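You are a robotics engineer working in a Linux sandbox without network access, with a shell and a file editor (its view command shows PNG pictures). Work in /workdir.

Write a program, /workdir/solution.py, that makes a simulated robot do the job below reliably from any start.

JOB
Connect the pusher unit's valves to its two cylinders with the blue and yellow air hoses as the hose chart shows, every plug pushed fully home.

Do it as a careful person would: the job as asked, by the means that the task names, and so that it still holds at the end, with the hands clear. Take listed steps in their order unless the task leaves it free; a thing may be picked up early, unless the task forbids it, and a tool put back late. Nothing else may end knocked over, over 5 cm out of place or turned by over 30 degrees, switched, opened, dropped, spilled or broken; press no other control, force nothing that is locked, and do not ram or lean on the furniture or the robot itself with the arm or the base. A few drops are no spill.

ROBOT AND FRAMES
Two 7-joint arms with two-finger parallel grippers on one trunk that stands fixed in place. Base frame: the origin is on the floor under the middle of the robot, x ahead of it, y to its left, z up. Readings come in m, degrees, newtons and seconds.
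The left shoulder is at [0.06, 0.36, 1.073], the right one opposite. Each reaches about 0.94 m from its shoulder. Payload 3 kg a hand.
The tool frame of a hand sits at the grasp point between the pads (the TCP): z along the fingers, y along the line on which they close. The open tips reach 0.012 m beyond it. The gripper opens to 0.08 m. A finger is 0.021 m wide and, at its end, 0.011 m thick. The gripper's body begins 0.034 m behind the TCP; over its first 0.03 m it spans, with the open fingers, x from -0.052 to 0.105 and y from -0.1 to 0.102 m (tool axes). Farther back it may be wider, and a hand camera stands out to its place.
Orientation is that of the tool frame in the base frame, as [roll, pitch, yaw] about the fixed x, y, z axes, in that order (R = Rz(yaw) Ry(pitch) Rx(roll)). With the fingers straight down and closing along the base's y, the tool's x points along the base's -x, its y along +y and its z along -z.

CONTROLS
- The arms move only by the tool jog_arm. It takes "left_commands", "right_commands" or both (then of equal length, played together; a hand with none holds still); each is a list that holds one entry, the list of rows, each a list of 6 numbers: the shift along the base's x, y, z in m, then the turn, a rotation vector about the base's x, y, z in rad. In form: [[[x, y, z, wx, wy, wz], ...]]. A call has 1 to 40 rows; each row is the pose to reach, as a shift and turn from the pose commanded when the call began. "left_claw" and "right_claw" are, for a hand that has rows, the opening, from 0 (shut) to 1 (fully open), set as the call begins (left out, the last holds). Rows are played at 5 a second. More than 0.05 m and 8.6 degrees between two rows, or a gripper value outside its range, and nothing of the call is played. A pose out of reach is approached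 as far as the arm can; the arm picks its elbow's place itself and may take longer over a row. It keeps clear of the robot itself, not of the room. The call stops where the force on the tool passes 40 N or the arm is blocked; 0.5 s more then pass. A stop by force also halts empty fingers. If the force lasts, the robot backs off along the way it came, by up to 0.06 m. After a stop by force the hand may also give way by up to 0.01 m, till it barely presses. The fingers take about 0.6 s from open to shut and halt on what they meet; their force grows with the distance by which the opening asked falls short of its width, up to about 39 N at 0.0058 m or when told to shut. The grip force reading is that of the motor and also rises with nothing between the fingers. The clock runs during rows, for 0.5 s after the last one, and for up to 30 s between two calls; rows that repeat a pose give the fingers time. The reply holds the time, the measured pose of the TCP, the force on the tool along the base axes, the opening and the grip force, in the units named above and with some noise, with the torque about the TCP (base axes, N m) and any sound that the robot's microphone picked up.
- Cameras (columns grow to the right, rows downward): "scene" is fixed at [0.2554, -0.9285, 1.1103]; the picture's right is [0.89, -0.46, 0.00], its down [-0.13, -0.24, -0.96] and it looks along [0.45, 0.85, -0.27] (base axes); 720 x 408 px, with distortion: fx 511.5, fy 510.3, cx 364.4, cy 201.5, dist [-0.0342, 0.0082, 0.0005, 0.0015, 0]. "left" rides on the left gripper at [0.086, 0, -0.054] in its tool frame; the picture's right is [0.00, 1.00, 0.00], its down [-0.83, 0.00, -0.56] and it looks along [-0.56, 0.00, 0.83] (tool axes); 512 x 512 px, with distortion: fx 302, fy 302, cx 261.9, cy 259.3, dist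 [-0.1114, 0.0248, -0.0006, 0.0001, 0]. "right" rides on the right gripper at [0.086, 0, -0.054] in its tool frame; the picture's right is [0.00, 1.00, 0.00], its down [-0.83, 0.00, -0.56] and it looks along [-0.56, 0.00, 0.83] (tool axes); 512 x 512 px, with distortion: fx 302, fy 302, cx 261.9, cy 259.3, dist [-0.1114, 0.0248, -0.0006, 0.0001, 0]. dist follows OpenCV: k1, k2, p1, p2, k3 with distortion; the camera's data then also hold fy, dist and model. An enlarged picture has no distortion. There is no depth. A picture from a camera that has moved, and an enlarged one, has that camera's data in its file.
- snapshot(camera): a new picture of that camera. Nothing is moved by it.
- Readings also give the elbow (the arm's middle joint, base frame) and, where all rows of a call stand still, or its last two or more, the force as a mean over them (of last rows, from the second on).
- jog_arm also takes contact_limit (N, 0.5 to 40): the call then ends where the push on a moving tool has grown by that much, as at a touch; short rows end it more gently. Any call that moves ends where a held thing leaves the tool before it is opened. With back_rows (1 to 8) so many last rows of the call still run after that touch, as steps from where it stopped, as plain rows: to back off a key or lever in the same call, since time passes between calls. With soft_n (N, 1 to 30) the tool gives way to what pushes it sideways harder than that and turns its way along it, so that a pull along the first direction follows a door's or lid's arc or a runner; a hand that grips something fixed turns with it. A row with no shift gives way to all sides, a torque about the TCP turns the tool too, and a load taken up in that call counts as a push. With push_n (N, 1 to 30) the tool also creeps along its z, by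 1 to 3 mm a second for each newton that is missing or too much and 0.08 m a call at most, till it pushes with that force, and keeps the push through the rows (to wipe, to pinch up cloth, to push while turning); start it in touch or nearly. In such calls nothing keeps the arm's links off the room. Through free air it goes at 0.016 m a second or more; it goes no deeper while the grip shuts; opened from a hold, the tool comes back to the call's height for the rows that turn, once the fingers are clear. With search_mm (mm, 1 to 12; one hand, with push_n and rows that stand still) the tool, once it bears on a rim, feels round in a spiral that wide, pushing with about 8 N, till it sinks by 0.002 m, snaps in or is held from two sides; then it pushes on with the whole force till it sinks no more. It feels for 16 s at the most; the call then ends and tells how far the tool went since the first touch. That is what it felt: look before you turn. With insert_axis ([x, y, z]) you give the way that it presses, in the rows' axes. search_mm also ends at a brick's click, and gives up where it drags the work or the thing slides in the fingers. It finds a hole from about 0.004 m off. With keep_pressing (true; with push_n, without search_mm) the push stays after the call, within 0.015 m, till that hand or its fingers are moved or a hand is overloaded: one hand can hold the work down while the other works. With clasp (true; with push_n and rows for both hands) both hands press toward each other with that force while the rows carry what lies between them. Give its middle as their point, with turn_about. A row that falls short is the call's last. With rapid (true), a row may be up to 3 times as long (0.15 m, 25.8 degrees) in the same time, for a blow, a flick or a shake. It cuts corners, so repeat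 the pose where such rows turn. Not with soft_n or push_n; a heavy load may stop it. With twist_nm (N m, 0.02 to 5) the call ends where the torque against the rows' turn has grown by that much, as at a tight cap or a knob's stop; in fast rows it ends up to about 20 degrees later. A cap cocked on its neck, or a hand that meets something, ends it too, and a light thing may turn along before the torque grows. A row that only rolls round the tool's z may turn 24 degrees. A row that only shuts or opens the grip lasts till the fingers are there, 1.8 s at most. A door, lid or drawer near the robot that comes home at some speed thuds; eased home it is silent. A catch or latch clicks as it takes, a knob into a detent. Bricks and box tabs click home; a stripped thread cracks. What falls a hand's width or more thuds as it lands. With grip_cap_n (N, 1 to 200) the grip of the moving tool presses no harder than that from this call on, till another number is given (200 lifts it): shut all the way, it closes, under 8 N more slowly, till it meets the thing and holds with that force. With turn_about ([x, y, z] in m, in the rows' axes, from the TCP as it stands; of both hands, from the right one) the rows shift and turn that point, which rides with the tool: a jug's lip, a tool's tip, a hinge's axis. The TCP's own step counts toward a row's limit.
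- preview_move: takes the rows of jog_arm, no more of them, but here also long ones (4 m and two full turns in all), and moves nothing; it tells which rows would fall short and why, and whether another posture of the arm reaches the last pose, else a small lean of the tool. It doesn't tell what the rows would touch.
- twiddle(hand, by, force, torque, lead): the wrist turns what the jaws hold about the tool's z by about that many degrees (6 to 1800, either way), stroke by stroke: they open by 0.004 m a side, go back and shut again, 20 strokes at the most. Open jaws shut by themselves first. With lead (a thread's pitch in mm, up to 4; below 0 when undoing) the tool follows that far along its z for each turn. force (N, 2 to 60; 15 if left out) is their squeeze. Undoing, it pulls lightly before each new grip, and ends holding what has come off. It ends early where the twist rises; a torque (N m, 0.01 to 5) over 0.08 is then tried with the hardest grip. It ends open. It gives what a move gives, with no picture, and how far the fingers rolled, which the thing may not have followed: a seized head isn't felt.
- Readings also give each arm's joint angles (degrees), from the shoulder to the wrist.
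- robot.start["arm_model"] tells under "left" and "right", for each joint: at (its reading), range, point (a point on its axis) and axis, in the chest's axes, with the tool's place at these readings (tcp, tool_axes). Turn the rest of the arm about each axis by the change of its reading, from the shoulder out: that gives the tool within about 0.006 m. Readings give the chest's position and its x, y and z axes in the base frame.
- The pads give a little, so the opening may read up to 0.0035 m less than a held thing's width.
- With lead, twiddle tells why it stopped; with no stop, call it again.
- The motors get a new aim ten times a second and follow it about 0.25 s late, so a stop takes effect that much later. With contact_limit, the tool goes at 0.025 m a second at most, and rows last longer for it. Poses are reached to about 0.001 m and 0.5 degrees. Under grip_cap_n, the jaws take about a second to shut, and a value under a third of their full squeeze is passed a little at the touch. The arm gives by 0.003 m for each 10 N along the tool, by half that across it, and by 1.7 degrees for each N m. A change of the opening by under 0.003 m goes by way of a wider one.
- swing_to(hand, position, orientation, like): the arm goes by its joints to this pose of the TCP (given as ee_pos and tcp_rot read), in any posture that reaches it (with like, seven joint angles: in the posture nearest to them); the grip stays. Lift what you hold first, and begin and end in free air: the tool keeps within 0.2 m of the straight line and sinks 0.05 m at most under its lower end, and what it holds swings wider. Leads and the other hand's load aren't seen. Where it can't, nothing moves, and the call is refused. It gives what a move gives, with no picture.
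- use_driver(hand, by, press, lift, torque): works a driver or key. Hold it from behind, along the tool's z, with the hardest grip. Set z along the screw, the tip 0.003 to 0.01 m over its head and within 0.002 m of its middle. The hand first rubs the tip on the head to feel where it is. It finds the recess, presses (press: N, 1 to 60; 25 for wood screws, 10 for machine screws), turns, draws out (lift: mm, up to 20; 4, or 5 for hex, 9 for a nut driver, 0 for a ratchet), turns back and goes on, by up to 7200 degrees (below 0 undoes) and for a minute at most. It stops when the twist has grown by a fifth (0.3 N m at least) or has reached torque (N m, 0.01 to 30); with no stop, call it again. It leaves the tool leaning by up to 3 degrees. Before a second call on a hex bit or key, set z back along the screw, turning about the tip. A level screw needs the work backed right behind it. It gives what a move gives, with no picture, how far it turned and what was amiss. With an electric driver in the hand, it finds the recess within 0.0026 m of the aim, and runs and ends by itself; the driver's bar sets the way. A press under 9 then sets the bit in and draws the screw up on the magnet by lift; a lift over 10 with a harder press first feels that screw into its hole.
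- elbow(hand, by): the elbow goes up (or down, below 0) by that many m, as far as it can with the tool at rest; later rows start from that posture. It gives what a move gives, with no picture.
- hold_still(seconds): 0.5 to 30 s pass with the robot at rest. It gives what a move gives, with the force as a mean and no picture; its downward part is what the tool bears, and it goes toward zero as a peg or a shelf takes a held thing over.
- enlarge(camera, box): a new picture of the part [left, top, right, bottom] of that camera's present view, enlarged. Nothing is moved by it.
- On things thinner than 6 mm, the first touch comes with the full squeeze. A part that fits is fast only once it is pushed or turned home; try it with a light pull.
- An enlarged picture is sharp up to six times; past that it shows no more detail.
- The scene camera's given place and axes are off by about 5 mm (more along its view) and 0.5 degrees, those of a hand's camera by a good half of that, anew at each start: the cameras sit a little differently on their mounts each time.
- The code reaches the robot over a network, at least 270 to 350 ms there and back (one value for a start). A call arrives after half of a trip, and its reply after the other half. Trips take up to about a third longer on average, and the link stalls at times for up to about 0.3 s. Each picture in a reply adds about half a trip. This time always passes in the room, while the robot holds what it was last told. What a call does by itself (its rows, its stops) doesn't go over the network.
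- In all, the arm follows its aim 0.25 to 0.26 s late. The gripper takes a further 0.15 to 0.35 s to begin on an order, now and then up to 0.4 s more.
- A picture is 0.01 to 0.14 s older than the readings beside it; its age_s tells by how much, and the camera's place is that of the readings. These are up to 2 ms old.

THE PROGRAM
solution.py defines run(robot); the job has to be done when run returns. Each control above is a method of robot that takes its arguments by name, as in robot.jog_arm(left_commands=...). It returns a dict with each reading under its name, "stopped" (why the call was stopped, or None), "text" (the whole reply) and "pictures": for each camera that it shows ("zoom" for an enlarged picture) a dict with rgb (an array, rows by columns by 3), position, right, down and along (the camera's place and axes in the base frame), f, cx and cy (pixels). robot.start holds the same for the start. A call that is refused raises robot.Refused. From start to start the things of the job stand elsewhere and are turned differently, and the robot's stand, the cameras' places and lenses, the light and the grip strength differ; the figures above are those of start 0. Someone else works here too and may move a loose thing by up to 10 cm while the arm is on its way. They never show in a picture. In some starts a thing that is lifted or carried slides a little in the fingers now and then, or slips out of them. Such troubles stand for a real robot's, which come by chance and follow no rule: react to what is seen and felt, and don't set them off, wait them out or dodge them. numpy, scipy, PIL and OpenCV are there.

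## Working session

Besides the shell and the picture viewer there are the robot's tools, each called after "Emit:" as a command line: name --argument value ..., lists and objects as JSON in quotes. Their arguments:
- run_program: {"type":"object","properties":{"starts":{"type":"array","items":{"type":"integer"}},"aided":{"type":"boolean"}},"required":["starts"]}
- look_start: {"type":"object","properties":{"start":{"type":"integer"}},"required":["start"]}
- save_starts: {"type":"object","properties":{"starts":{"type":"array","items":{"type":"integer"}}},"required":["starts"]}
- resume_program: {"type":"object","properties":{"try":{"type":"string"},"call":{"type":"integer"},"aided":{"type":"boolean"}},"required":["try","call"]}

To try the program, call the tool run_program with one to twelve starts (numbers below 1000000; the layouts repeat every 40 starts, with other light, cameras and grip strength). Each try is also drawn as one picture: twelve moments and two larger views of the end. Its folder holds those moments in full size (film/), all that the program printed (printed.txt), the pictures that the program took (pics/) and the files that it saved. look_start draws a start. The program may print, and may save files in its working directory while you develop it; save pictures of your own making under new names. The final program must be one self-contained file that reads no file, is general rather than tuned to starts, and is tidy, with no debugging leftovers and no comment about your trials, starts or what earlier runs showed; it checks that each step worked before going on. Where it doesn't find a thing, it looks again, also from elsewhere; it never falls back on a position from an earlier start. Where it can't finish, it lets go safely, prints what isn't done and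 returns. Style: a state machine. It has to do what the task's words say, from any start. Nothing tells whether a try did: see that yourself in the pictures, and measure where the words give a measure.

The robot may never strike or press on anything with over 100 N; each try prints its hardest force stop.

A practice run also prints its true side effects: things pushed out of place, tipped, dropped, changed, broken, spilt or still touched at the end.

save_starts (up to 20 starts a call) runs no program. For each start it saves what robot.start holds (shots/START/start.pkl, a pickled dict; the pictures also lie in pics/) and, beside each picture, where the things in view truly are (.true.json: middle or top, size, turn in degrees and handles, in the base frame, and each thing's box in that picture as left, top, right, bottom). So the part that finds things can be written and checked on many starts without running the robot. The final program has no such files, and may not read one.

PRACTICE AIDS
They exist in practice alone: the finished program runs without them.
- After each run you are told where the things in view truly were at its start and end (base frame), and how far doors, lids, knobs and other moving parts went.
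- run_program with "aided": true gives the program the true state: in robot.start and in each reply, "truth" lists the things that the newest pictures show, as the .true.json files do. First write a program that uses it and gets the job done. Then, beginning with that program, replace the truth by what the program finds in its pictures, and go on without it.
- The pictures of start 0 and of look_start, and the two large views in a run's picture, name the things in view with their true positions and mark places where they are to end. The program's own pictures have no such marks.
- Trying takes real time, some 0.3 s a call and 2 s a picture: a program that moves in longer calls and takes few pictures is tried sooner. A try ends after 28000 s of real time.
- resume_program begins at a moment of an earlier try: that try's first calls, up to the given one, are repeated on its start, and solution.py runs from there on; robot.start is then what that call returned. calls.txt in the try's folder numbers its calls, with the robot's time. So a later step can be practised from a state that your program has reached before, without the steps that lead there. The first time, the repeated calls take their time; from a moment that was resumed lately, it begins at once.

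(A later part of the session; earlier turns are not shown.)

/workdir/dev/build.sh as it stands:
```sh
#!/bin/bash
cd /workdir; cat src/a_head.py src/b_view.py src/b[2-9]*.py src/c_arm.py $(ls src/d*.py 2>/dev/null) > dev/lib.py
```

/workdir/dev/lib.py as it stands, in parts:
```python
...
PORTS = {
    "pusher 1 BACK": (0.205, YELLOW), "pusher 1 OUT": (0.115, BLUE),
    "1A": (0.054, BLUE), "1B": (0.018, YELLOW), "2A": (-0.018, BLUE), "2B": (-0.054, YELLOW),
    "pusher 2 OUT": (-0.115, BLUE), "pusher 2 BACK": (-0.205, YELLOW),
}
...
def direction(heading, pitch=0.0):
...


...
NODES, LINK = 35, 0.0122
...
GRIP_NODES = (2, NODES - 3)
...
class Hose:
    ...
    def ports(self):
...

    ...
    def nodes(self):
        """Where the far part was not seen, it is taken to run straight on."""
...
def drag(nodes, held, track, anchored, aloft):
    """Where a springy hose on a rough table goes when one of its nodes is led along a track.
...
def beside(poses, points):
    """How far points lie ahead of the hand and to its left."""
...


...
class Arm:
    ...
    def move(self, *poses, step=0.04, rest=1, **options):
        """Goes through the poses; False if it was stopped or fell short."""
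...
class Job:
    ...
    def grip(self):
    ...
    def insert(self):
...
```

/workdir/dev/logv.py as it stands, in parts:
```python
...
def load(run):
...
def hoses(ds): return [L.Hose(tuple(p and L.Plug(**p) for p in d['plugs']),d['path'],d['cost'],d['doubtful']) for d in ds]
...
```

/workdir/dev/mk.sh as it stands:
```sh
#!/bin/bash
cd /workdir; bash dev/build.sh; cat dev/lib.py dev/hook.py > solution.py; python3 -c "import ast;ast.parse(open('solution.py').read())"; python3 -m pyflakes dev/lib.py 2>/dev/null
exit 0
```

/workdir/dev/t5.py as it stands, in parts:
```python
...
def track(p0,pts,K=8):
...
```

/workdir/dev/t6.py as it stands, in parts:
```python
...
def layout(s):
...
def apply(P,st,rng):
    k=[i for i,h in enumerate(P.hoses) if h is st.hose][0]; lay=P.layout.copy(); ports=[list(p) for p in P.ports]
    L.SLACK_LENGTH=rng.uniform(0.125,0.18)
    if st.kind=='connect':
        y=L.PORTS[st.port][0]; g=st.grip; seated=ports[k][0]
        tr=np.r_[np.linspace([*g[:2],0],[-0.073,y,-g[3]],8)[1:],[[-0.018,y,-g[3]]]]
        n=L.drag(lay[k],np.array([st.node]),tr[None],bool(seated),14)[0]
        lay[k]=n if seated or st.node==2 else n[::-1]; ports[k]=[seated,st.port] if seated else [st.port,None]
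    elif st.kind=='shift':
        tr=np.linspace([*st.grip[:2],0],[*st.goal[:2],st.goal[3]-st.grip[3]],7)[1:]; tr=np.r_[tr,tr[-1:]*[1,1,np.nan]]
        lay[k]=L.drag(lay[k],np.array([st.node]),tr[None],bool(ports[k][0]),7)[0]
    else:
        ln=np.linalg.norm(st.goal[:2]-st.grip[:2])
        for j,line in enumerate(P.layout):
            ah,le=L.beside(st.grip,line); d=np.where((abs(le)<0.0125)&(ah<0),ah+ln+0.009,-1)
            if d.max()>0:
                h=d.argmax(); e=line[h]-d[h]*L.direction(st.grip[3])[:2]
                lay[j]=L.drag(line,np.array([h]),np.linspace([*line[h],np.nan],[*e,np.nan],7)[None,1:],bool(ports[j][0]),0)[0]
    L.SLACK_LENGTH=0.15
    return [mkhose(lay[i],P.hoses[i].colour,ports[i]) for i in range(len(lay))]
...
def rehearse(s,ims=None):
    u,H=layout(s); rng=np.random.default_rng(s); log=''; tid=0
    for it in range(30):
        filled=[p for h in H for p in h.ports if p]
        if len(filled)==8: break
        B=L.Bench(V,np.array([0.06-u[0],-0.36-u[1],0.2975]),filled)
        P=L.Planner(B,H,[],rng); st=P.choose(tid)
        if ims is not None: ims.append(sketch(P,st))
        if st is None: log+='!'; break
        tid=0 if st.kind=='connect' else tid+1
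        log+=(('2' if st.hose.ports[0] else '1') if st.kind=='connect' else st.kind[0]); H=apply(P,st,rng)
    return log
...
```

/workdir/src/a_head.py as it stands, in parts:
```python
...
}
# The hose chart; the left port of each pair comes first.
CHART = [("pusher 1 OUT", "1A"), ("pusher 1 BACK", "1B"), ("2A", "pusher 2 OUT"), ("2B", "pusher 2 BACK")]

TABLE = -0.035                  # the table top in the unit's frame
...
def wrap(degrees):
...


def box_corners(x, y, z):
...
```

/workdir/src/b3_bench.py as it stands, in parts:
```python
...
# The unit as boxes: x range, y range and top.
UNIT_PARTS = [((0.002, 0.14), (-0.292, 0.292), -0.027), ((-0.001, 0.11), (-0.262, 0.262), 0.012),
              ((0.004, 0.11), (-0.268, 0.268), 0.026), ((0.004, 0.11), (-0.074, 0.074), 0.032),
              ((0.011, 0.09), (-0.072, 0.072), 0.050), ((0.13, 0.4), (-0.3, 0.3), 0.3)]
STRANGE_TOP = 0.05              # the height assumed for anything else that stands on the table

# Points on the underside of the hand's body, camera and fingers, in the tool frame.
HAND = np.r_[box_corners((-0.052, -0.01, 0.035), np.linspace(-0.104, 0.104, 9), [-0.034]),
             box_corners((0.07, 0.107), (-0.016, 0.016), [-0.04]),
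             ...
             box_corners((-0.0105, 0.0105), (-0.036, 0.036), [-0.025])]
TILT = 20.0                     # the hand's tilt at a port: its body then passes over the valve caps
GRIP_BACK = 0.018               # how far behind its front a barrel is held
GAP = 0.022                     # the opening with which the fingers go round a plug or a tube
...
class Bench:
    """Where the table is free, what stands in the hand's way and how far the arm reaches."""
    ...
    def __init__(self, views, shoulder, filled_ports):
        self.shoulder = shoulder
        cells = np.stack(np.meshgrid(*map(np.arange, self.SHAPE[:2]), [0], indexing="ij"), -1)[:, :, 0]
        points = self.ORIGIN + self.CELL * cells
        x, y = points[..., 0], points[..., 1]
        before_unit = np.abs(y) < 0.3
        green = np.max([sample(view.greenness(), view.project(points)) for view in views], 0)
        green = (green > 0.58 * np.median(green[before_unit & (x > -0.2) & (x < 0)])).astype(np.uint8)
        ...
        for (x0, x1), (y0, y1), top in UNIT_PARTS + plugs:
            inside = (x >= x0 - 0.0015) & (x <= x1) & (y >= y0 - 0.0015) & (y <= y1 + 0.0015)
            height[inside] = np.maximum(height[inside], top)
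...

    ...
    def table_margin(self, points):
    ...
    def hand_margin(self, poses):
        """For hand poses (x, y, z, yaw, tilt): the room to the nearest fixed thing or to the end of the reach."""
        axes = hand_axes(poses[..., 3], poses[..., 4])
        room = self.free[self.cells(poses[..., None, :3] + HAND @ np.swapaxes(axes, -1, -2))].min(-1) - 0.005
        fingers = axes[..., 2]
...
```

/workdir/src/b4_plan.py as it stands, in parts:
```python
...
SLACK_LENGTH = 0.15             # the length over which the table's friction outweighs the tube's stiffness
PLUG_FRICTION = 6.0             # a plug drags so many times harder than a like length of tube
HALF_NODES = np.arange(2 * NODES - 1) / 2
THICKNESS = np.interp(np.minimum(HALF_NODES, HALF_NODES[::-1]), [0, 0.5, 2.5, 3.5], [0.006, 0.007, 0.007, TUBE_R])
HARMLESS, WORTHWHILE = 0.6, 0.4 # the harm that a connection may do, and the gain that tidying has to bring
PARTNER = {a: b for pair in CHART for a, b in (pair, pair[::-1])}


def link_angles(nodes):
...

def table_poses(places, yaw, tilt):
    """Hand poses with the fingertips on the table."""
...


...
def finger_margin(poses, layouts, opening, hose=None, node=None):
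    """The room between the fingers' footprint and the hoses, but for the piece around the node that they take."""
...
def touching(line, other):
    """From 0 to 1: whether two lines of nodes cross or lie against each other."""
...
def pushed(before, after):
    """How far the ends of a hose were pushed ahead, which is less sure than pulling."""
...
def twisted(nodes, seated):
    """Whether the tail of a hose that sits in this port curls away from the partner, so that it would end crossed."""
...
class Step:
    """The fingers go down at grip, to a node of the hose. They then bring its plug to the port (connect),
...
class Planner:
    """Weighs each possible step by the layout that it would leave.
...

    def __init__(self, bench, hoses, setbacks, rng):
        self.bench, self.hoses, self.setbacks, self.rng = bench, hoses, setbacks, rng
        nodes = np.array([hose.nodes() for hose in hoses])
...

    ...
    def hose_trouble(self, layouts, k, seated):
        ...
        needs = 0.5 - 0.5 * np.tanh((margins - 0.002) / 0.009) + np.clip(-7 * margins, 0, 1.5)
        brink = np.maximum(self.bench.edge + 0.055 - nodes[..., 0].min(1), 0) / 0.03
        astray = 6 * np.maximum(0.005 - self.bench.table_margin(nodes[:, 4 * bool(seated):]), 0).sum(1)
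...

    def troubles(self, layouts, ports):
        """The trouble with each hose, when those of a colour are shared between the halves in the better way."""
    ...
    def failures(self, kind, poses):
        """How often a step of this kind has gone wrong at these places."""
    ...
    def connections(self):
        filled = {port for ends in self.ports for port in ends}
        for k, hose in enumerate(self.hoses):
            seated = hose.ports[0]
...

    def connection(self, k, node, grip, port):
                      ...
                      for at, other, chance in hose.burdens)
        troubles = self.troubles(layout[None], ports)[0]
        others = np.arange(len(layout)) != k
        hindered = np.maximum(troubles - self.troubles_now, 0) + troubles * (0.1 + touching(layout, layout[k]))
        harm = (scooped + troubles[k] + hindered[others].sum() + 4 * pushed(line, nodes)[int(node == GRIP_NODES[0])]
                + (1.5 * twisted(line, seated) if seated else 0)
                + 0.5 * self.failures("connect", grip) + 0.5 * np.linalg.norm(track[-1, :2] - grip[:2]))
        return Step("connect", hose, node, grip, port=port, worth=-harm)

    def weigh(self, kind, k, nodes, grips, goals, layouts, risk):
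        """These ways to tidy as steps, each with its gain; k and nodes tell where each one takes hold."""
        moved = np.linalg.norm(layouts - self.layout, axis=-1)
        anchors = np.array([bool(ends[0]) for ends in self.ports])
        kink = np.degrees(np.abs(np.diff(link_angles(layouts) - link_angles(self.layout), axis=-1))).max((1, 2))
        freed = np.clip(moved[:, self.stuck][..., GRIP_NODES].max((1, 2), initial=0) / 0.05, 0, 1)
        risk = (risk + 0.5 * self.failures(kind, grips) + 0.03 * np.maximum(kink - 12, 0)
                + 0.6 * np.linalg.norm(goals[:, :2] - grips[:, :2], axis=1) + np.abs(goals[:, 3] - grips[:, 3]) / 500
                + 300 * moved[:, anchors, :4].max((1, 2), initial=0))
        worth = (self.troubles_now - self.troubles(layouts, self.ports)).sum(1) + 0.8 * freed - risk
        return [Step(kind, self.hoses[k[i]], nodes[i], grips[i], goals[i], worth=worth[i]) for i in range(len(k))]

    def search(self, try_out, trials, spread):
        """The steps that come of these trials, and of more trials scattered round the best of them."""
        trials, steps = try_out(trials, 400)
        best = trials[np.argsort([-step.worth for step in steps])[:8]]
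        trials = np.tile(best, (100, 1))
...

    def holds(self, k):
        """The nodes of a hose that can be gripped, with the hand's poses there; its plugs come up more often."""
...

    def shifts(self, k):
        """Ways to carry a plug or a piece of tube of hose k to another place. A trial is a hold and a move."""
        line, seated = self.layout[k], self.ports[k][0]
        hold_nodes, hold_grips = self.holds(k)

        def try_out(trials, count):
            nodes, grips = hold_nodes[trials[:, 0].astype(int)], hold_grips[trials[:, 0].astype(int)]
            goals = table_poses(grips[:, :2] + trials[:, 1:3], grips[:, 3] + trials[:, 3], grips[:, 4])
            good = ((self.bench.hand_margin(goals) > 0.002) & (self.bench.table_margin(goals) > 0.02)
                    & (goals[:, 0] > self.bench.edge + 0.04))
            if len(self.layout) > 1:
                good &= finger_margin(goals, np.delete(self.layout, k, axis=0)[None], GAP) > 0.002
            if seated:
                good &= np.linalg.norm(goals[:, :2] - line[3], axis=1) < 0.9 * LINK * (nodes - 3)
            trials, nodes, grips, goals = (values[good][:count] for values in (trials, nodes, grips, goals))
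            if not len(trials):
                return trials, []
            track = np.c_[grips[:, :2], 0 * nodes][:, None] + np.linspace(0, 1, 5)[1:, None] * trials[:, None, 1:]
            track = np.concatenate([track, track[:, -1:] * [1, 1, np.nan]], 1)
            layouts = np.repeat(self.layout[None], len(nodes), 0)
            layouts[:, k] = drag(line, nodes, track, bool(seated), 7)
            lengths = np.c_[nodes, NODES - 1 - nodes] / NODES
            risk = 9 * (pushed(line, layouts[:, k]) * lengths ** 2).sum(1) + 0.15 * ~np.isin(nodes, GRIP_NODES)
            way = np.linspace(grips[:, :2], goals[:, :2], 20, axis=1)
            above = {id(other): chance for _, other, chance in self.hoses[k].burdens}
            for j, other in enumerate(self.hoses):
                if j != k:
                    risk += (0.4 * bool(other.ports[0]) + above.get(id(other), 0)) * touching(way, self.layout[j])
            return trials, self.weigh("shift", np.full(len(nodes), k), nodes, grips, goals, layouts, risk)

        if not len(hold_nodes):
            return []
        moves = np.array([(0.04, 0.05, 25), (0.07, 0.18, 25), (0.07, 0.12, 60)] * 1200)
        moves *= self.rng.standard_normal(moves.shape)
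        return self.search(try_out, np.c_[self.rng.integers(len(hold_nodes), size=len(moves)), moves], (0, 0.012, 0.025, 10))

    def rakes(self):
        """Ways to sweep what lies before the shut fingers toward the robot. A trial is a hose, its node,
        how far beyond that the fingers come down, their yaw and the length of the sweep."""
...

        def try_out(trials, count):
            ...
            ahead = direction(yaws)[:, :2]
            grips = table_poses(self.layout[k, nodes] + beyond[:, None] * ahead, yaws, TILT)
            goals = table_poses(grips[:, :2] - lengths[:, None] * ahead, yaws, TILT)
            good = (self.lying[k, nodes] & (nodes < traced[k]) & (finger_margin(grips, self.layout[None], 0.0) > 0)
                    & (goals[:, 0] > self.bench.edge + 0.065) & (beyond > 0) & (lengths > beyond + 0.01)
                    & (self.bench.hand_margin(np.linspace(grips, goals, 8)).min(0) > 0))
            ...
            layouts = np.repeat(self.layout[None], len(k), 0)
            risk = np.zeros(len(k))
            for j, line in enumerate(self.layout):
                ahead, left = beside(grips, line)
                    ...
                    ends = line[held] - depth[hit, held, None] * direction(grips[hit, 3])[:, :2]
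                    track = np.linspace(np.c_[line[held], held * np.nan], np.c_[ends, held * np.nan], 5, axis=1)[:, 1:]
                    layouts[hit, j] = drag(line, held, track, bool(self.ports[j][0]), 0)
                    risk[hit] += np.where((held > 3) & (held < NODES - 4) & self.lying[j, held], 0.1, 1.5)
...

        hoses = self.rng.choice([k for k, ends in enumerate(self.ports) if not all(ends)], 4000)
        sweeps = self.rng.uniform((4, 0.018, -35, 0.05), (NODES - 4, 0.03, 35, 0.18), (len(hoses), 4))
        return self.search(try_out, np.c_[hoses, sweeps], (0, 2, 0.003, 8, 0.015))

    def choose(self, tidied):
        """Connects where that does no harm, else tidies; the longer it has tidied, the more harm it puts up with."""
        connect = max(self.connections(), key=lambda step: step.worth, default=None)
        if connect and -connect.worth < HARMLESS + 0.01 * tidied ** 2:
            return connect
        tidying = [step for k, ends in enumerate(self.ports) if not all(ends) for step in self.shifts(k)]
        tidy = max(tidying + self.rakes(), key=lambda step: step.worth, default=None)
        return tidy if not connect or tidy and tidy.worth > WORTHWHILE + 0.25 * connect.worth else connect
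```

View /workdir/runs/013_start17/film.png

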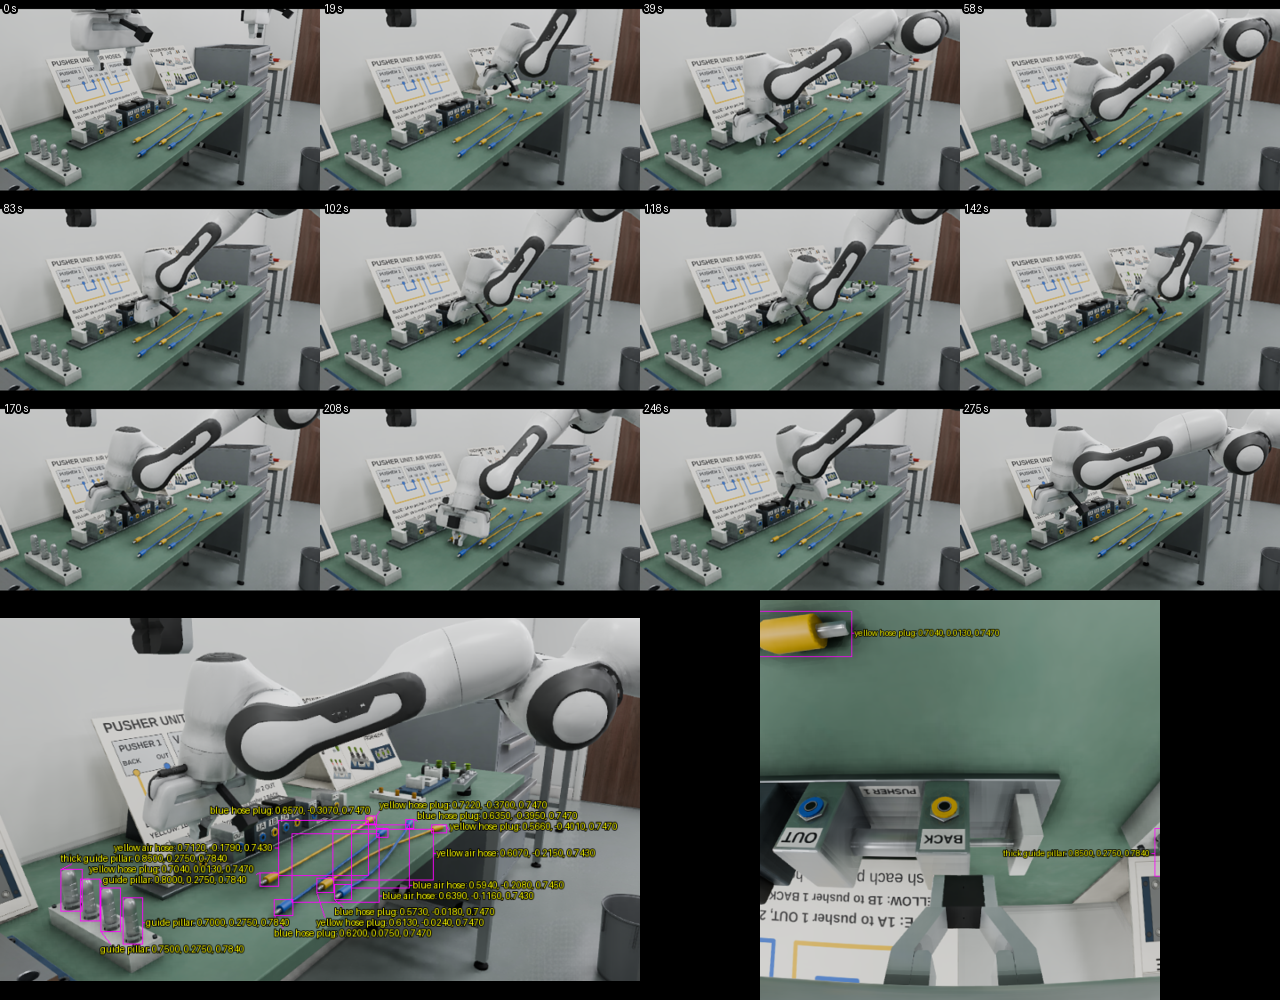

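```bash
cd /workdir && cat > dev/t8.py <<'E'
# fit the hose model to observed steps
import sys,time; sys.path.insert(0,'/workdir/dev')
from logv import *
def steps(runs):
    out=[]
    for run in runs:
        LOG,_=pickle.load(open(run+'/log.pkl','rb')); last=None; pend=None
        bad=set(); n=-1
        for l in open(run+'/log.txt'):
            if l.startswith('   step'): n+=1
            if l.startswith(('set_back','take_back')): bad.add(n)
        n=-1
        for e in LOG:
            if e[0]=='survey':
                last=e
                if pend and n not in bad: out.append((run,n,pend[0],pend[1],hoses(e[2])))
                pend=None
            if e[0]=='step': n+=1; pend=(hoses(last[2]),e)
    return out
def predict(H,st,aloft):
    h=H[st[2]]; line=h.nodes()[:,:2]; g=st[4]; seated=bool(h.ports[0])
    if st[1]=='connect':
        y=L.PORTS[st[6]][0]
        tr=np.r_[np.linspace([*g[:2],0],[-0.073,y,-g[3]],9)[1:],[[-0.018,y,-g[3]]]]
        return L.drag(line,np.array([st[3]]),tr[None],seated,aloft)[0]
    if st[1]=='shift':
        tr=np.linspace([*g[:2],0],[*st[5][:2],st[5][3]-g[3]],5)[1:]; tr=np.r_[tr,tr[-1:]*[1,1,np.nan]]
        return L.drag(line,np.array([st[3]]),tr[None],seated,aloft)[0]
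    ln=np.linalg.norm(st[5][:2]-g[:2]); ah,le=L.beside(g,line); d=np.where((abs(le)<0.0125)&(ah<0),ah+ln+0.009,-1)
    k=d.argmax(); e=line[k]-d[k]*L.direction(g[3])[:2]
    return L.drag(line,np.array([k]),np.linspace([*line[k],np.nan],[*e,np.nan],5)[None,1:],seated,0)[0]
def kind(H,st):
    if st[1]=='shift': return 'plug' if st[3] in (2,32) else 'tube'
    if st[1]=='connect': return 'second' if H[st[2]].ports[0] else 'first'
    return st[1]
def dataset(runs):
    D=[]
    for run,n,H,st,A in steps(runs):
        if st[1]=='reseat' or not all(H[st[2]].plugs): continue
        p=predict(H,st,9); c=[a.nodes()[::s,:2] for a in A if a.colour==H[st[2]].colour and all(a.plugs) for s in (1,-1)]
        if c: D.append((kind(H,st),run,n,H,st,min(c,key=lambda q:np.linalg.norm(q-p,axis=1).mean())))
    return D
if __name__=='__main__':
    D=dataset(sys.argv[1:]); print({k:sum(d[0]==k for d in D) for k in ('plug','tube','rake','first')})
    for lam in (0.11,0.13,0.15,0.18,0.22):
        for pf in (2,4,8):
            L.SLACK_LENGTH,L.PLUG_FRICTION=lam,pf; s=f'{lam} {pf}'
            for k,als in (('plug',(0,7,12)),('tube',(0,7,12)),('rake',(0,)),('first',(9,14,19))):
                s+=' | '+k+' '+' '.join('%4.1f'%(1000*np.mean([min(np.linalg.norm(predict(d[3],d[4],al)-d[5],axis=1).max(),0.1) for d in D if d[0]==k])) for al in als)
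            print(s,flush=True)
E
export OMP_NUM_THREADS=1 OPENBLAS_NUM_THREADS=1; time python3 dev/t8.py runs/012_start*
```

```text
{'plug': 108, 'tube': 25, 'rake': 20, 'first': 18}
0.11 2 | plug 13.6 13.4 13.0 | tube 59.7 59.2 57.8 | rake 32.0 | first 21.5 22.3 22.1
0.11 4 | plug 13.7 13.5 13.2 | tube 63.4 63.4 60.6 | rake 37.5 | first 26.8 27.5 27.4
0.11 8 | plug 13.9 13.7 13.5 | tube 65.7 65.5 64.4 | rake 44.1 | first 31.8 32.3 32.7
0.13 2 | plug 12.7 12.6 12.5 | tube 55.6 55.1 54.5 | rake 26.5 | first 17.0 17.3 17.0
0.13 4 | plug 12.8 12.8 12.7 | tube 59.7 59.4 57.9 | rake 33.2 | first 21.1 21.7 21.6
0.13 8 | plug 13.1 13.0 13.0 | tube 63.5 63.4 61.1 | rake 40.3 | first 27.4 27.9 27.8
0.15 2 | plug 12.4 12.5 12.6 | tube 54.8 54.7 57.0 | rake 24.1 | first 21.2 21.1 21.8
0.15 4 | plug 12.4 12.4 12.5 | tube 56.0 55.7 54.9 | rake 28.3 | first 16.1 16.6 16.7
0.15 8 | plug 12.7 12.7 12.7 | tube 60.8 60.7 58.8 | rake 36.6 | first 22.9 23.3 23.2
0.18 2 | plug 13.7 13.9 14.2 | tube 66.6 66.4 67.3 | rake 26.8 | first 51.2 51.9 56.5
0.18 4 | plug 12.7 12.8 13.0 | tube 55.6 55.5 57.1 | rake 25.1 | first 22.0 22.1 23.2
0.18 8 | plug 12.5 12.6 12.8 | tube 56.1 56.0 55.2 | rake 30.7 | first 16.2 16.6 16.8
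0.22 2 | plug 19.2 19.3 19.7 | tube 76.7 76.6 77.0 | rake 32.4 | first 95.1 95.3 96.5
0.22 4 | plug 15.3 15.4 15.8 | tube 68.2 68.1 68.6 | rake 27.3 | first 64.8 65.4 68.5
0.22 8 | plug 13.4 13.5 13.7 | tube 55.9 55.8 57.0 | rake 26.5 | first 23.3 23.5 24.4
real	0m52.284s
user	0m51.719s
sys	0m0.383s
```

```bash
cd /workdir && python3 - <<'E'
def sub(f,*pairs):
    s=open(f).read()
    for a,b in pairs:
        assert s.count(a)==1,(f,a,s.count(a)); s=s.replace(a,b)
    open(f,'w').write(s)
open('dev/ed.py','w').write('''def sub(f,*pairs):
    s=open(f).read()
    for a,b in pairs:
        assert s.count(a)==1,(f,a,s.count(a)); s=s.replace(a,b)
    open(f,'w').write(s)
def between(f,a,b,new):
    s=open(f).read(); i=s.index(a); j=s.index(b,i) if b else len(s); open(f,'w').write(s[:i]+new+s[j:])
''')
import sys; sys.path.insert(0,'dev'); from ed import *
between('src/b3_bench.py','UNIT_PARTS = ','STRANGE_TOP','''UNIT_PARTS = [((0.002, 0.14), (-0.292, 0.292), -0.027), ((0.0, 0.11), (-0.262, 0.262), 0.012),
              ((0.005, 0.11), (-0.268, 0.268), 0.026), ((0.017, 0.11), (-0.268, 0.268), 0.04),
              ((0.016, 0.09), (-0.072, 0.072), 0.050), ((0.13, 0.4), (-0.3, 0.3), 0.3)]
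''')
between('src/b3_bench.py','HAND = np.r_','TILT = 20','''HAND = np.r_[box_corners((-0.05, -0.035, -0.015, 0.01, 0.035), np.linspace(-0.103, 0.103, 9), [-0.034]),
             box_corners((0.07, 0.105), (-0.016, 0.016), [-0.048]),
             box_corners((-0.008, 0.0105), (-0.022, 0, 0.022), [0.01, -0.008]),
             box_corners((-0.0105, 0.0105), (-0.036, 0.036), [-0.025])]
''')
sub('src/b3_bench.py',("GRIP_BACK = 0.018 ","RAKE_TILT = 27.0                # its tilt for reaching behind a hose that lies close to the unit\nGRIP_BACK = 0.018 "),
 (".min(-1) - 0.005",".min(-1) - 0.004"),("(x >= x0 - 0.0015) & (x <= x1)","(x >= x0 - 0.0005) & (x <= x1)"))
sub('src/b4_plan.py',("PLUG_FRICTION = 6.0 ","PLUG_FRICTION = 3.5 "),
 ("HARMLESS, WORTHWHILE = 0.6, 0.4 # the harm that a connection may do, and the gain that tidying has to bring","HARMLESS = 0.6                  # the harm that a connection may do without tidying being considered\nWORTHWHILE = 0.25               # the least gain for which a hose is tidied"),
 ("self.bench.edge + 0.055 - nodes","self.bench.edge + 0.042 - nodes"),
 ("def __init__(self, bench, hoses, setbacks, rng):\n        self.bench, self.hoses, self.setbacks, self.rng = bench, hoses, setbacks, rng","def __init__(self, bench, hoses, latched, setbacks, rng):\n        self.bench, self.hoses, self.latched, self.setbacks, self.rng = bench, hoses, latched, setbacks, rng"),
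 ("        filled = {port for ends in self.ports for port in ends}\n","        filled = self.latched\n"),
)
between('src/b4_plan.py','        troubles = self.troubles(layout[None], ports)[0]','    def search(','''        troubles = self.troubles(layout[None], ports)[0]
        covered = touching(layout, layout[k]) * [not all(ends) for ends in ports]
        hindered = np.maximum(troubles - self.troubles_now, 0) + 0.05 * troubles + covered * troubles
        hindered[k] = 0.7 * troubles[k]
        awkward = 1.5 * twisted(line, seated) if seated else 0.8 * (port not in VALVES)
        harm = (scooped + hindered.sum() + awkward + 4 * pushed(line, nodes)[int(node == GRIP_NODES[0])]
                + 0.5 * self.failures("connect", grip) + 0.5 * np.linalg.norm(track[-1, :2] - grip[:2]))
        return Step("connect", hose, node, grip, port=port, worth=-harm)

    def weigh(self, kind, k, nodes, grips, goals, layouts, risk):
        """These ways to tidy as steps, each with its gain; k and nodes tell where each one takes hold."""
        moved = np.linalg.norm(layouts - self.layout, axis=-1)
        anchors = np.array([bool(ends[0]) for ends in self.ports])
        kink = np.degrees(np.abs(np.diff(link_angles(layouts) - link_angles(self.layout), axis=-1))).max((1, 2))
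        freed = np.clip(moved[:, self.stuck][..., GRIP_NODES].max((1, 2), initial=0) / 0.05, 0, 1)
        unsure = np.minimum(0.25 * moved, 0.02)
        overhang = np.minimum(self.bench.edge + 0.02 + unsure - layouts[..., 0], unsure).max(2) * np.where(anchors, 0.3, 1)
        risk = (risk + 0.5 * self.failures(kind, grips) + 0.03 * np.maximum(kink - 12, 0)
                + 0.5 * np.linalg.norm(goals[:, :2] - grips[:, :2], axis=1) + np.abs(goals[:, 3] - grips[:, 3]) / 400
                + 300 * moved[:, anchors, :4].max((1, 2), initial=0) + 60 * np.maximum(overhang, 0).sum(1))
        worth = (self.troubles_now - self.troubles(layouts, self.ports)).sum(1) + 0.8 * freed - risk
        return [Step(kind, self.hoses[k[i]], nodes[i], grips[i], goals[i], worth=worth[i]) for i in range(len(k))]

''')
between('src/b4_plan.py','    def shifts(self, k):','    def rakes(','''    def shifts(self, k):
        """Ways to carry a plug or a piece of tube of hose k to another place. A trial is a hold and a move.
        The hand turns as the hose would by itself, since a hose that is turned by force swings far."""
        line, seated = self.layout[k], self.ports[k][0]
        hold_nodes, hold_grips = self.holds(k)

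        def try_out(trials, count):
            nodes, grips = hold_nodes[trials[:, 0].astype(int)], hold_grips[trials[:, 0].astype(int)]
            places = grips[:, :2] + trials[:, 1:]
            good = ((self.bench.table_margin(places) > 0.03) & (places[:, 0] > self.bench.edge + 0.035)
                    & (np.linalg.norm(trials[:, 1:], axis=1) > 0.015))
            if seated:
                good &= np.linalg.norm(places - line[3], axis=1) < 0.9 * LINK * (nodes - 3)
            trials, nodes, grips, places = (values[good][:count] for values in (trials, nodes, grips, places))
            layouts = np.repeat(self.layout[None], len(nodes), 0)
            layouts[:, k] = drag(line, nodes, free_track(grips[:, :2], places), bool(seated), 7)
            swings = (link_angles(layouts[:, k]) - link_angles(line))[np.arange(len(nodes)), nodes]
            goals = table_poses(places, grips[:, 3] + wrap(np.degrees(swings)), grips[:, 4])
            nearer = (np.linalg.norm(grips[:, None, :2] - line[[0, -1]], axis=-1)
                      - np.linalg.norm(places[:, None] - line[[0, -1]], axis=-1)) * [not seated, 1]
            lengths = np.c_[nodes, NODES - 1 - nodes] / NODES
            risk = (9 * (np.maximum(nearer, pushed(line, layouts[:, k])) * lengths ** 2).sum(1)
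                    + 0.2 * ~np.isin(nodes, GRIP_NODES))
            way = np.linspace(grips[:, :2], places, 20, axis=1)
            above = {id(other): chance for _, other, chance in self.hoses[k].burdens}
            for j, other in enumerate(self.hoses):
                if j != k:
                    risk += (0.4 * bool(other.ports[0]) + above.get(id(other), 0)) * touching(way, self.layout[j])
            good = (self.bench.hand_margin(goals) > 0.002) & (finger_margin(goals, layouts, GAP, k, nodes) > 0.002)
            steps = self.weigh("shift", np.full(len(nodes), k), nodes, grips, goals, layouts, risk)
            return trials[good], [step for step, usable in zip(steps, good) if usable]

        if not len(hold_nodes):
            return []
        moves = np.array([(0.04, 0.04), (0.07, 0.16)] * 1000) * self.rng.standard_normal((2000, 2))
        return self.search(try_out, np.c_[self.rng.integers(len(hold_nodes), size=len(moves)), moves], (0, 0.012, 0.025))

''')
sub('src/b4_plan.py',
 ("def table_poses(places, yaw, tilt):",'''def free_track(starts, ends):
    """Straight tracks on which the led node may turn freely."""
    places = np.linspace(starts, ends, 6, axis=1)[:, 1:]
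    return np.concatenate([places, np.nan * places[..., :1]], -1)


def table_poses(places, yaw, tilt):'''),
 ("""                    track = np.linspace(np.c_[line[held], held * np.nan], np.c_[ends, held * np.nan], 5, axis=1)[:, 1:]
                    layouts[hit, j] = drag(line, held, track, bool(self.ports[j][0]), 0)""","""                    layouts[hit, j] = drag(line, held, free_track(line[held], ends), bool(self.ports[j][0]), 0)"""),
 ("            grips = table_poses(self.layout[k, nodes] + beyond[:, None] * ahead, yaws, TILT)\n","            places = self.layout[k, nodes] + beyond[:, None] * ahead\n            grips = table_poses(places, yaws, np.where(places[:, 0] > -0.06, RAKE_TILT, TILT))\n"),
 ("(finger_margin(grips, self.layout[None], 0.0) > 0)\n","(finger_margin(grips, self.layout[None], 0.0) > -0.005)\n"),
 ("            risk = np.zeros(len(k))\n","            risk = 30 * np.maximum(0.002 - finger_margin(grips, self.layout[None], 0.0), 0)\n"),
 ("(4, 0.018, -35, 0.05), (NODES - 4, 0.03, 35, 0.18), (len(hoses), 4))\n","(4, 0.011, -35, 0.05), (NODES - 4, 0.026, 35, 0.18), (len(hoses), 4))\n        sweeps[::2, 2] *= 0.1\n"),
 ("(0, 2, 0.003, 8, 0.015))","(0, 2, 0.002, 5, 0.015))"),
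 ("goals[:, 0] > self.bench.edge + 0.065","goals[:, 0] > self.bench.edge + 0.06"),
 ("""        trials, steps = try_out(trials, 400)
""","""        trials, steps = try_out(trials, 450)
        if not steps:
            return []
"""),
)
between('src/b4_plan.py','    def choose(',None,'''    def choose(self, tidied):
        """Connects where that does no harm, else tidies; the longer it has tidied, the more a step has to gain."""
        connect = max(self.connections(), key=lambda step: step.worth, default=None)
        if connect and -connect.worth < HARMLESS:
            return connect
        tidying = [step for k, ends in enumerate(self.ports) if not all(ends) for step in self.shifts(k)]
        tidy = max(tidying + self.rakes(), key=lambda step: step.worth, default=None)
        return tidy if not connect or tidy and tidy.worth > WORTHWHILE + 0.003 * tidied ** 2 else connect
''')
sub('src/b4_plan.py',("PARTNER = {a: b for pair in CHART for a, b in (pair, pair[::-1])}\n",""))
sub('src/a_head.py',('# The hose chart; the left port of each pair comes first.\nCHART = [("pusher 1 OUT", "1A"), ("pusher 1 BACK", "1B"), ("2A", "pusher 2 OUT"), ("2B", "pusher 2 BACK")]\n',
 '# The hose chart: from valve to cylinder.\nCHART = [("1A", "pusher 1 OUT"), ("1B", "pusher 1 BACK"), ("2A", "pusher 2 OUT"), ("2B", "pusher 2 BACK")]\nVALVES = [valve for valve, _ in CHART]\nPARTNER = {a: b for pair in CHART for a, b in (pair, pair[::-1])}\n'))
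sub('dev/t6.py',("L.Planner(B,H,[],rng)","L.Planner(B,H,set(filled),[],rng)"),("rng.uniform(0.125,0.18)","rng.uniform(0.13,0.17)"))
E
bash dev/mk.sh; cat > /tmp/chk.py <<'E'
import sys; sys.path.insert(0,'/workdir/dev'); sys.argv=['x']
import t6, lib as L, numpy as np
B=L.Bench(t6.V,np.array([0.06-.7955,-0.36+.13,0.2975]),[])
P=np.array([[-53.4,183.9,-21.5,0,0],[-14.6,185.3,-18.2,0,20],[-10.4,185,-18,0,25],[-48,0,-20,0,0],[-21.3,0,-18,0,20],[-16,0,-17.4,0,25],[-19.2,-184,-17,0,20],[-14.8,-184,-17,0,25],[-95.9,160,-21,90,0],[-99.7,160,-17.6,90,20],[-97.3,0,-17.5,90,20],[-100.9,0,-17.3,-90,20],
 [-23,139,-3.7,-12.9,20],[-26.8,204.6,-9.1,10.7,20],[-36.3,121.3,-7.7,-17.1,19.5],[-30.1,144.4,-17.2,-10.6,20],[-27.5,168.7,-11.7,-11.5,20],[-44.6,122.5,-6.2,-24.2,20]])*[.001,.001,.001,1,1]
print((1000*B.hand_margin(P)).round(1))
for y in (0,0.17,-0.17): print([ (x,round(1000*B.hand_margin(L.table_poses(np.array([x/1000,y]),0.,27.)),1)) for x in range(-26,-15)])
print([round(1000*B.hand_margin(np.array([-0.04,y,0.008,0,20])),1) for y in (0,0.115,0.205)])
E
export OMP_NUM_THREADS=1 OPENBLAS_NUM_THREADS=1; python3 /tmp/chk.py | sed 's/np.float[0-9]*//g'; time python3 dev/t6.py 9 10 4
```

```text
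[-13.6 -10.  -10.  -10.   -1.   -1.   -1.   -1.  -13.  -10.  -13.  -10.
 -10.  -16.  -16.  -13.  -13.  -19. ]
[(-26, (11.0)), (-25, (8.0)), (-24, (8.0)), (-23, (8.0)), (-22, (5.0)), (-21, (5.0)), (-20, (5.0)), (-19, (2.0)), (-18, (2.0)), (-17, (2.0)), (-16, (-1.0))]
[(-26, (11.0)), (-25, (8.0)), (-24, (8.0)), (-23, (8.0)), (-22, (5.0)), (-21, (5.0)), (-20, (5.0)), (-19, (2.0)), (-18, (2.0)), (-17, (2.0)), (-16, (-1.0))]
[(-26, (11.0)), (-25, (8.0)), (-24, (8.0)), (-23, (8.0)), (-22, (5.0)), (-21, (5.0)), (-20, (5.0)), (-19, (2.0)), (-18, (2.0)), (-17, (2.0)), (-16, (-1.0))]
[(26.0), (26.0), (17.8)]
9 rsrsr1s1221s122 68.4
10 srsr1r1r121222 69.5
4 ss1srs1sss122s212 93.7
real	3m52.816s
user	3m42.988s
sys	0m9.679s
```

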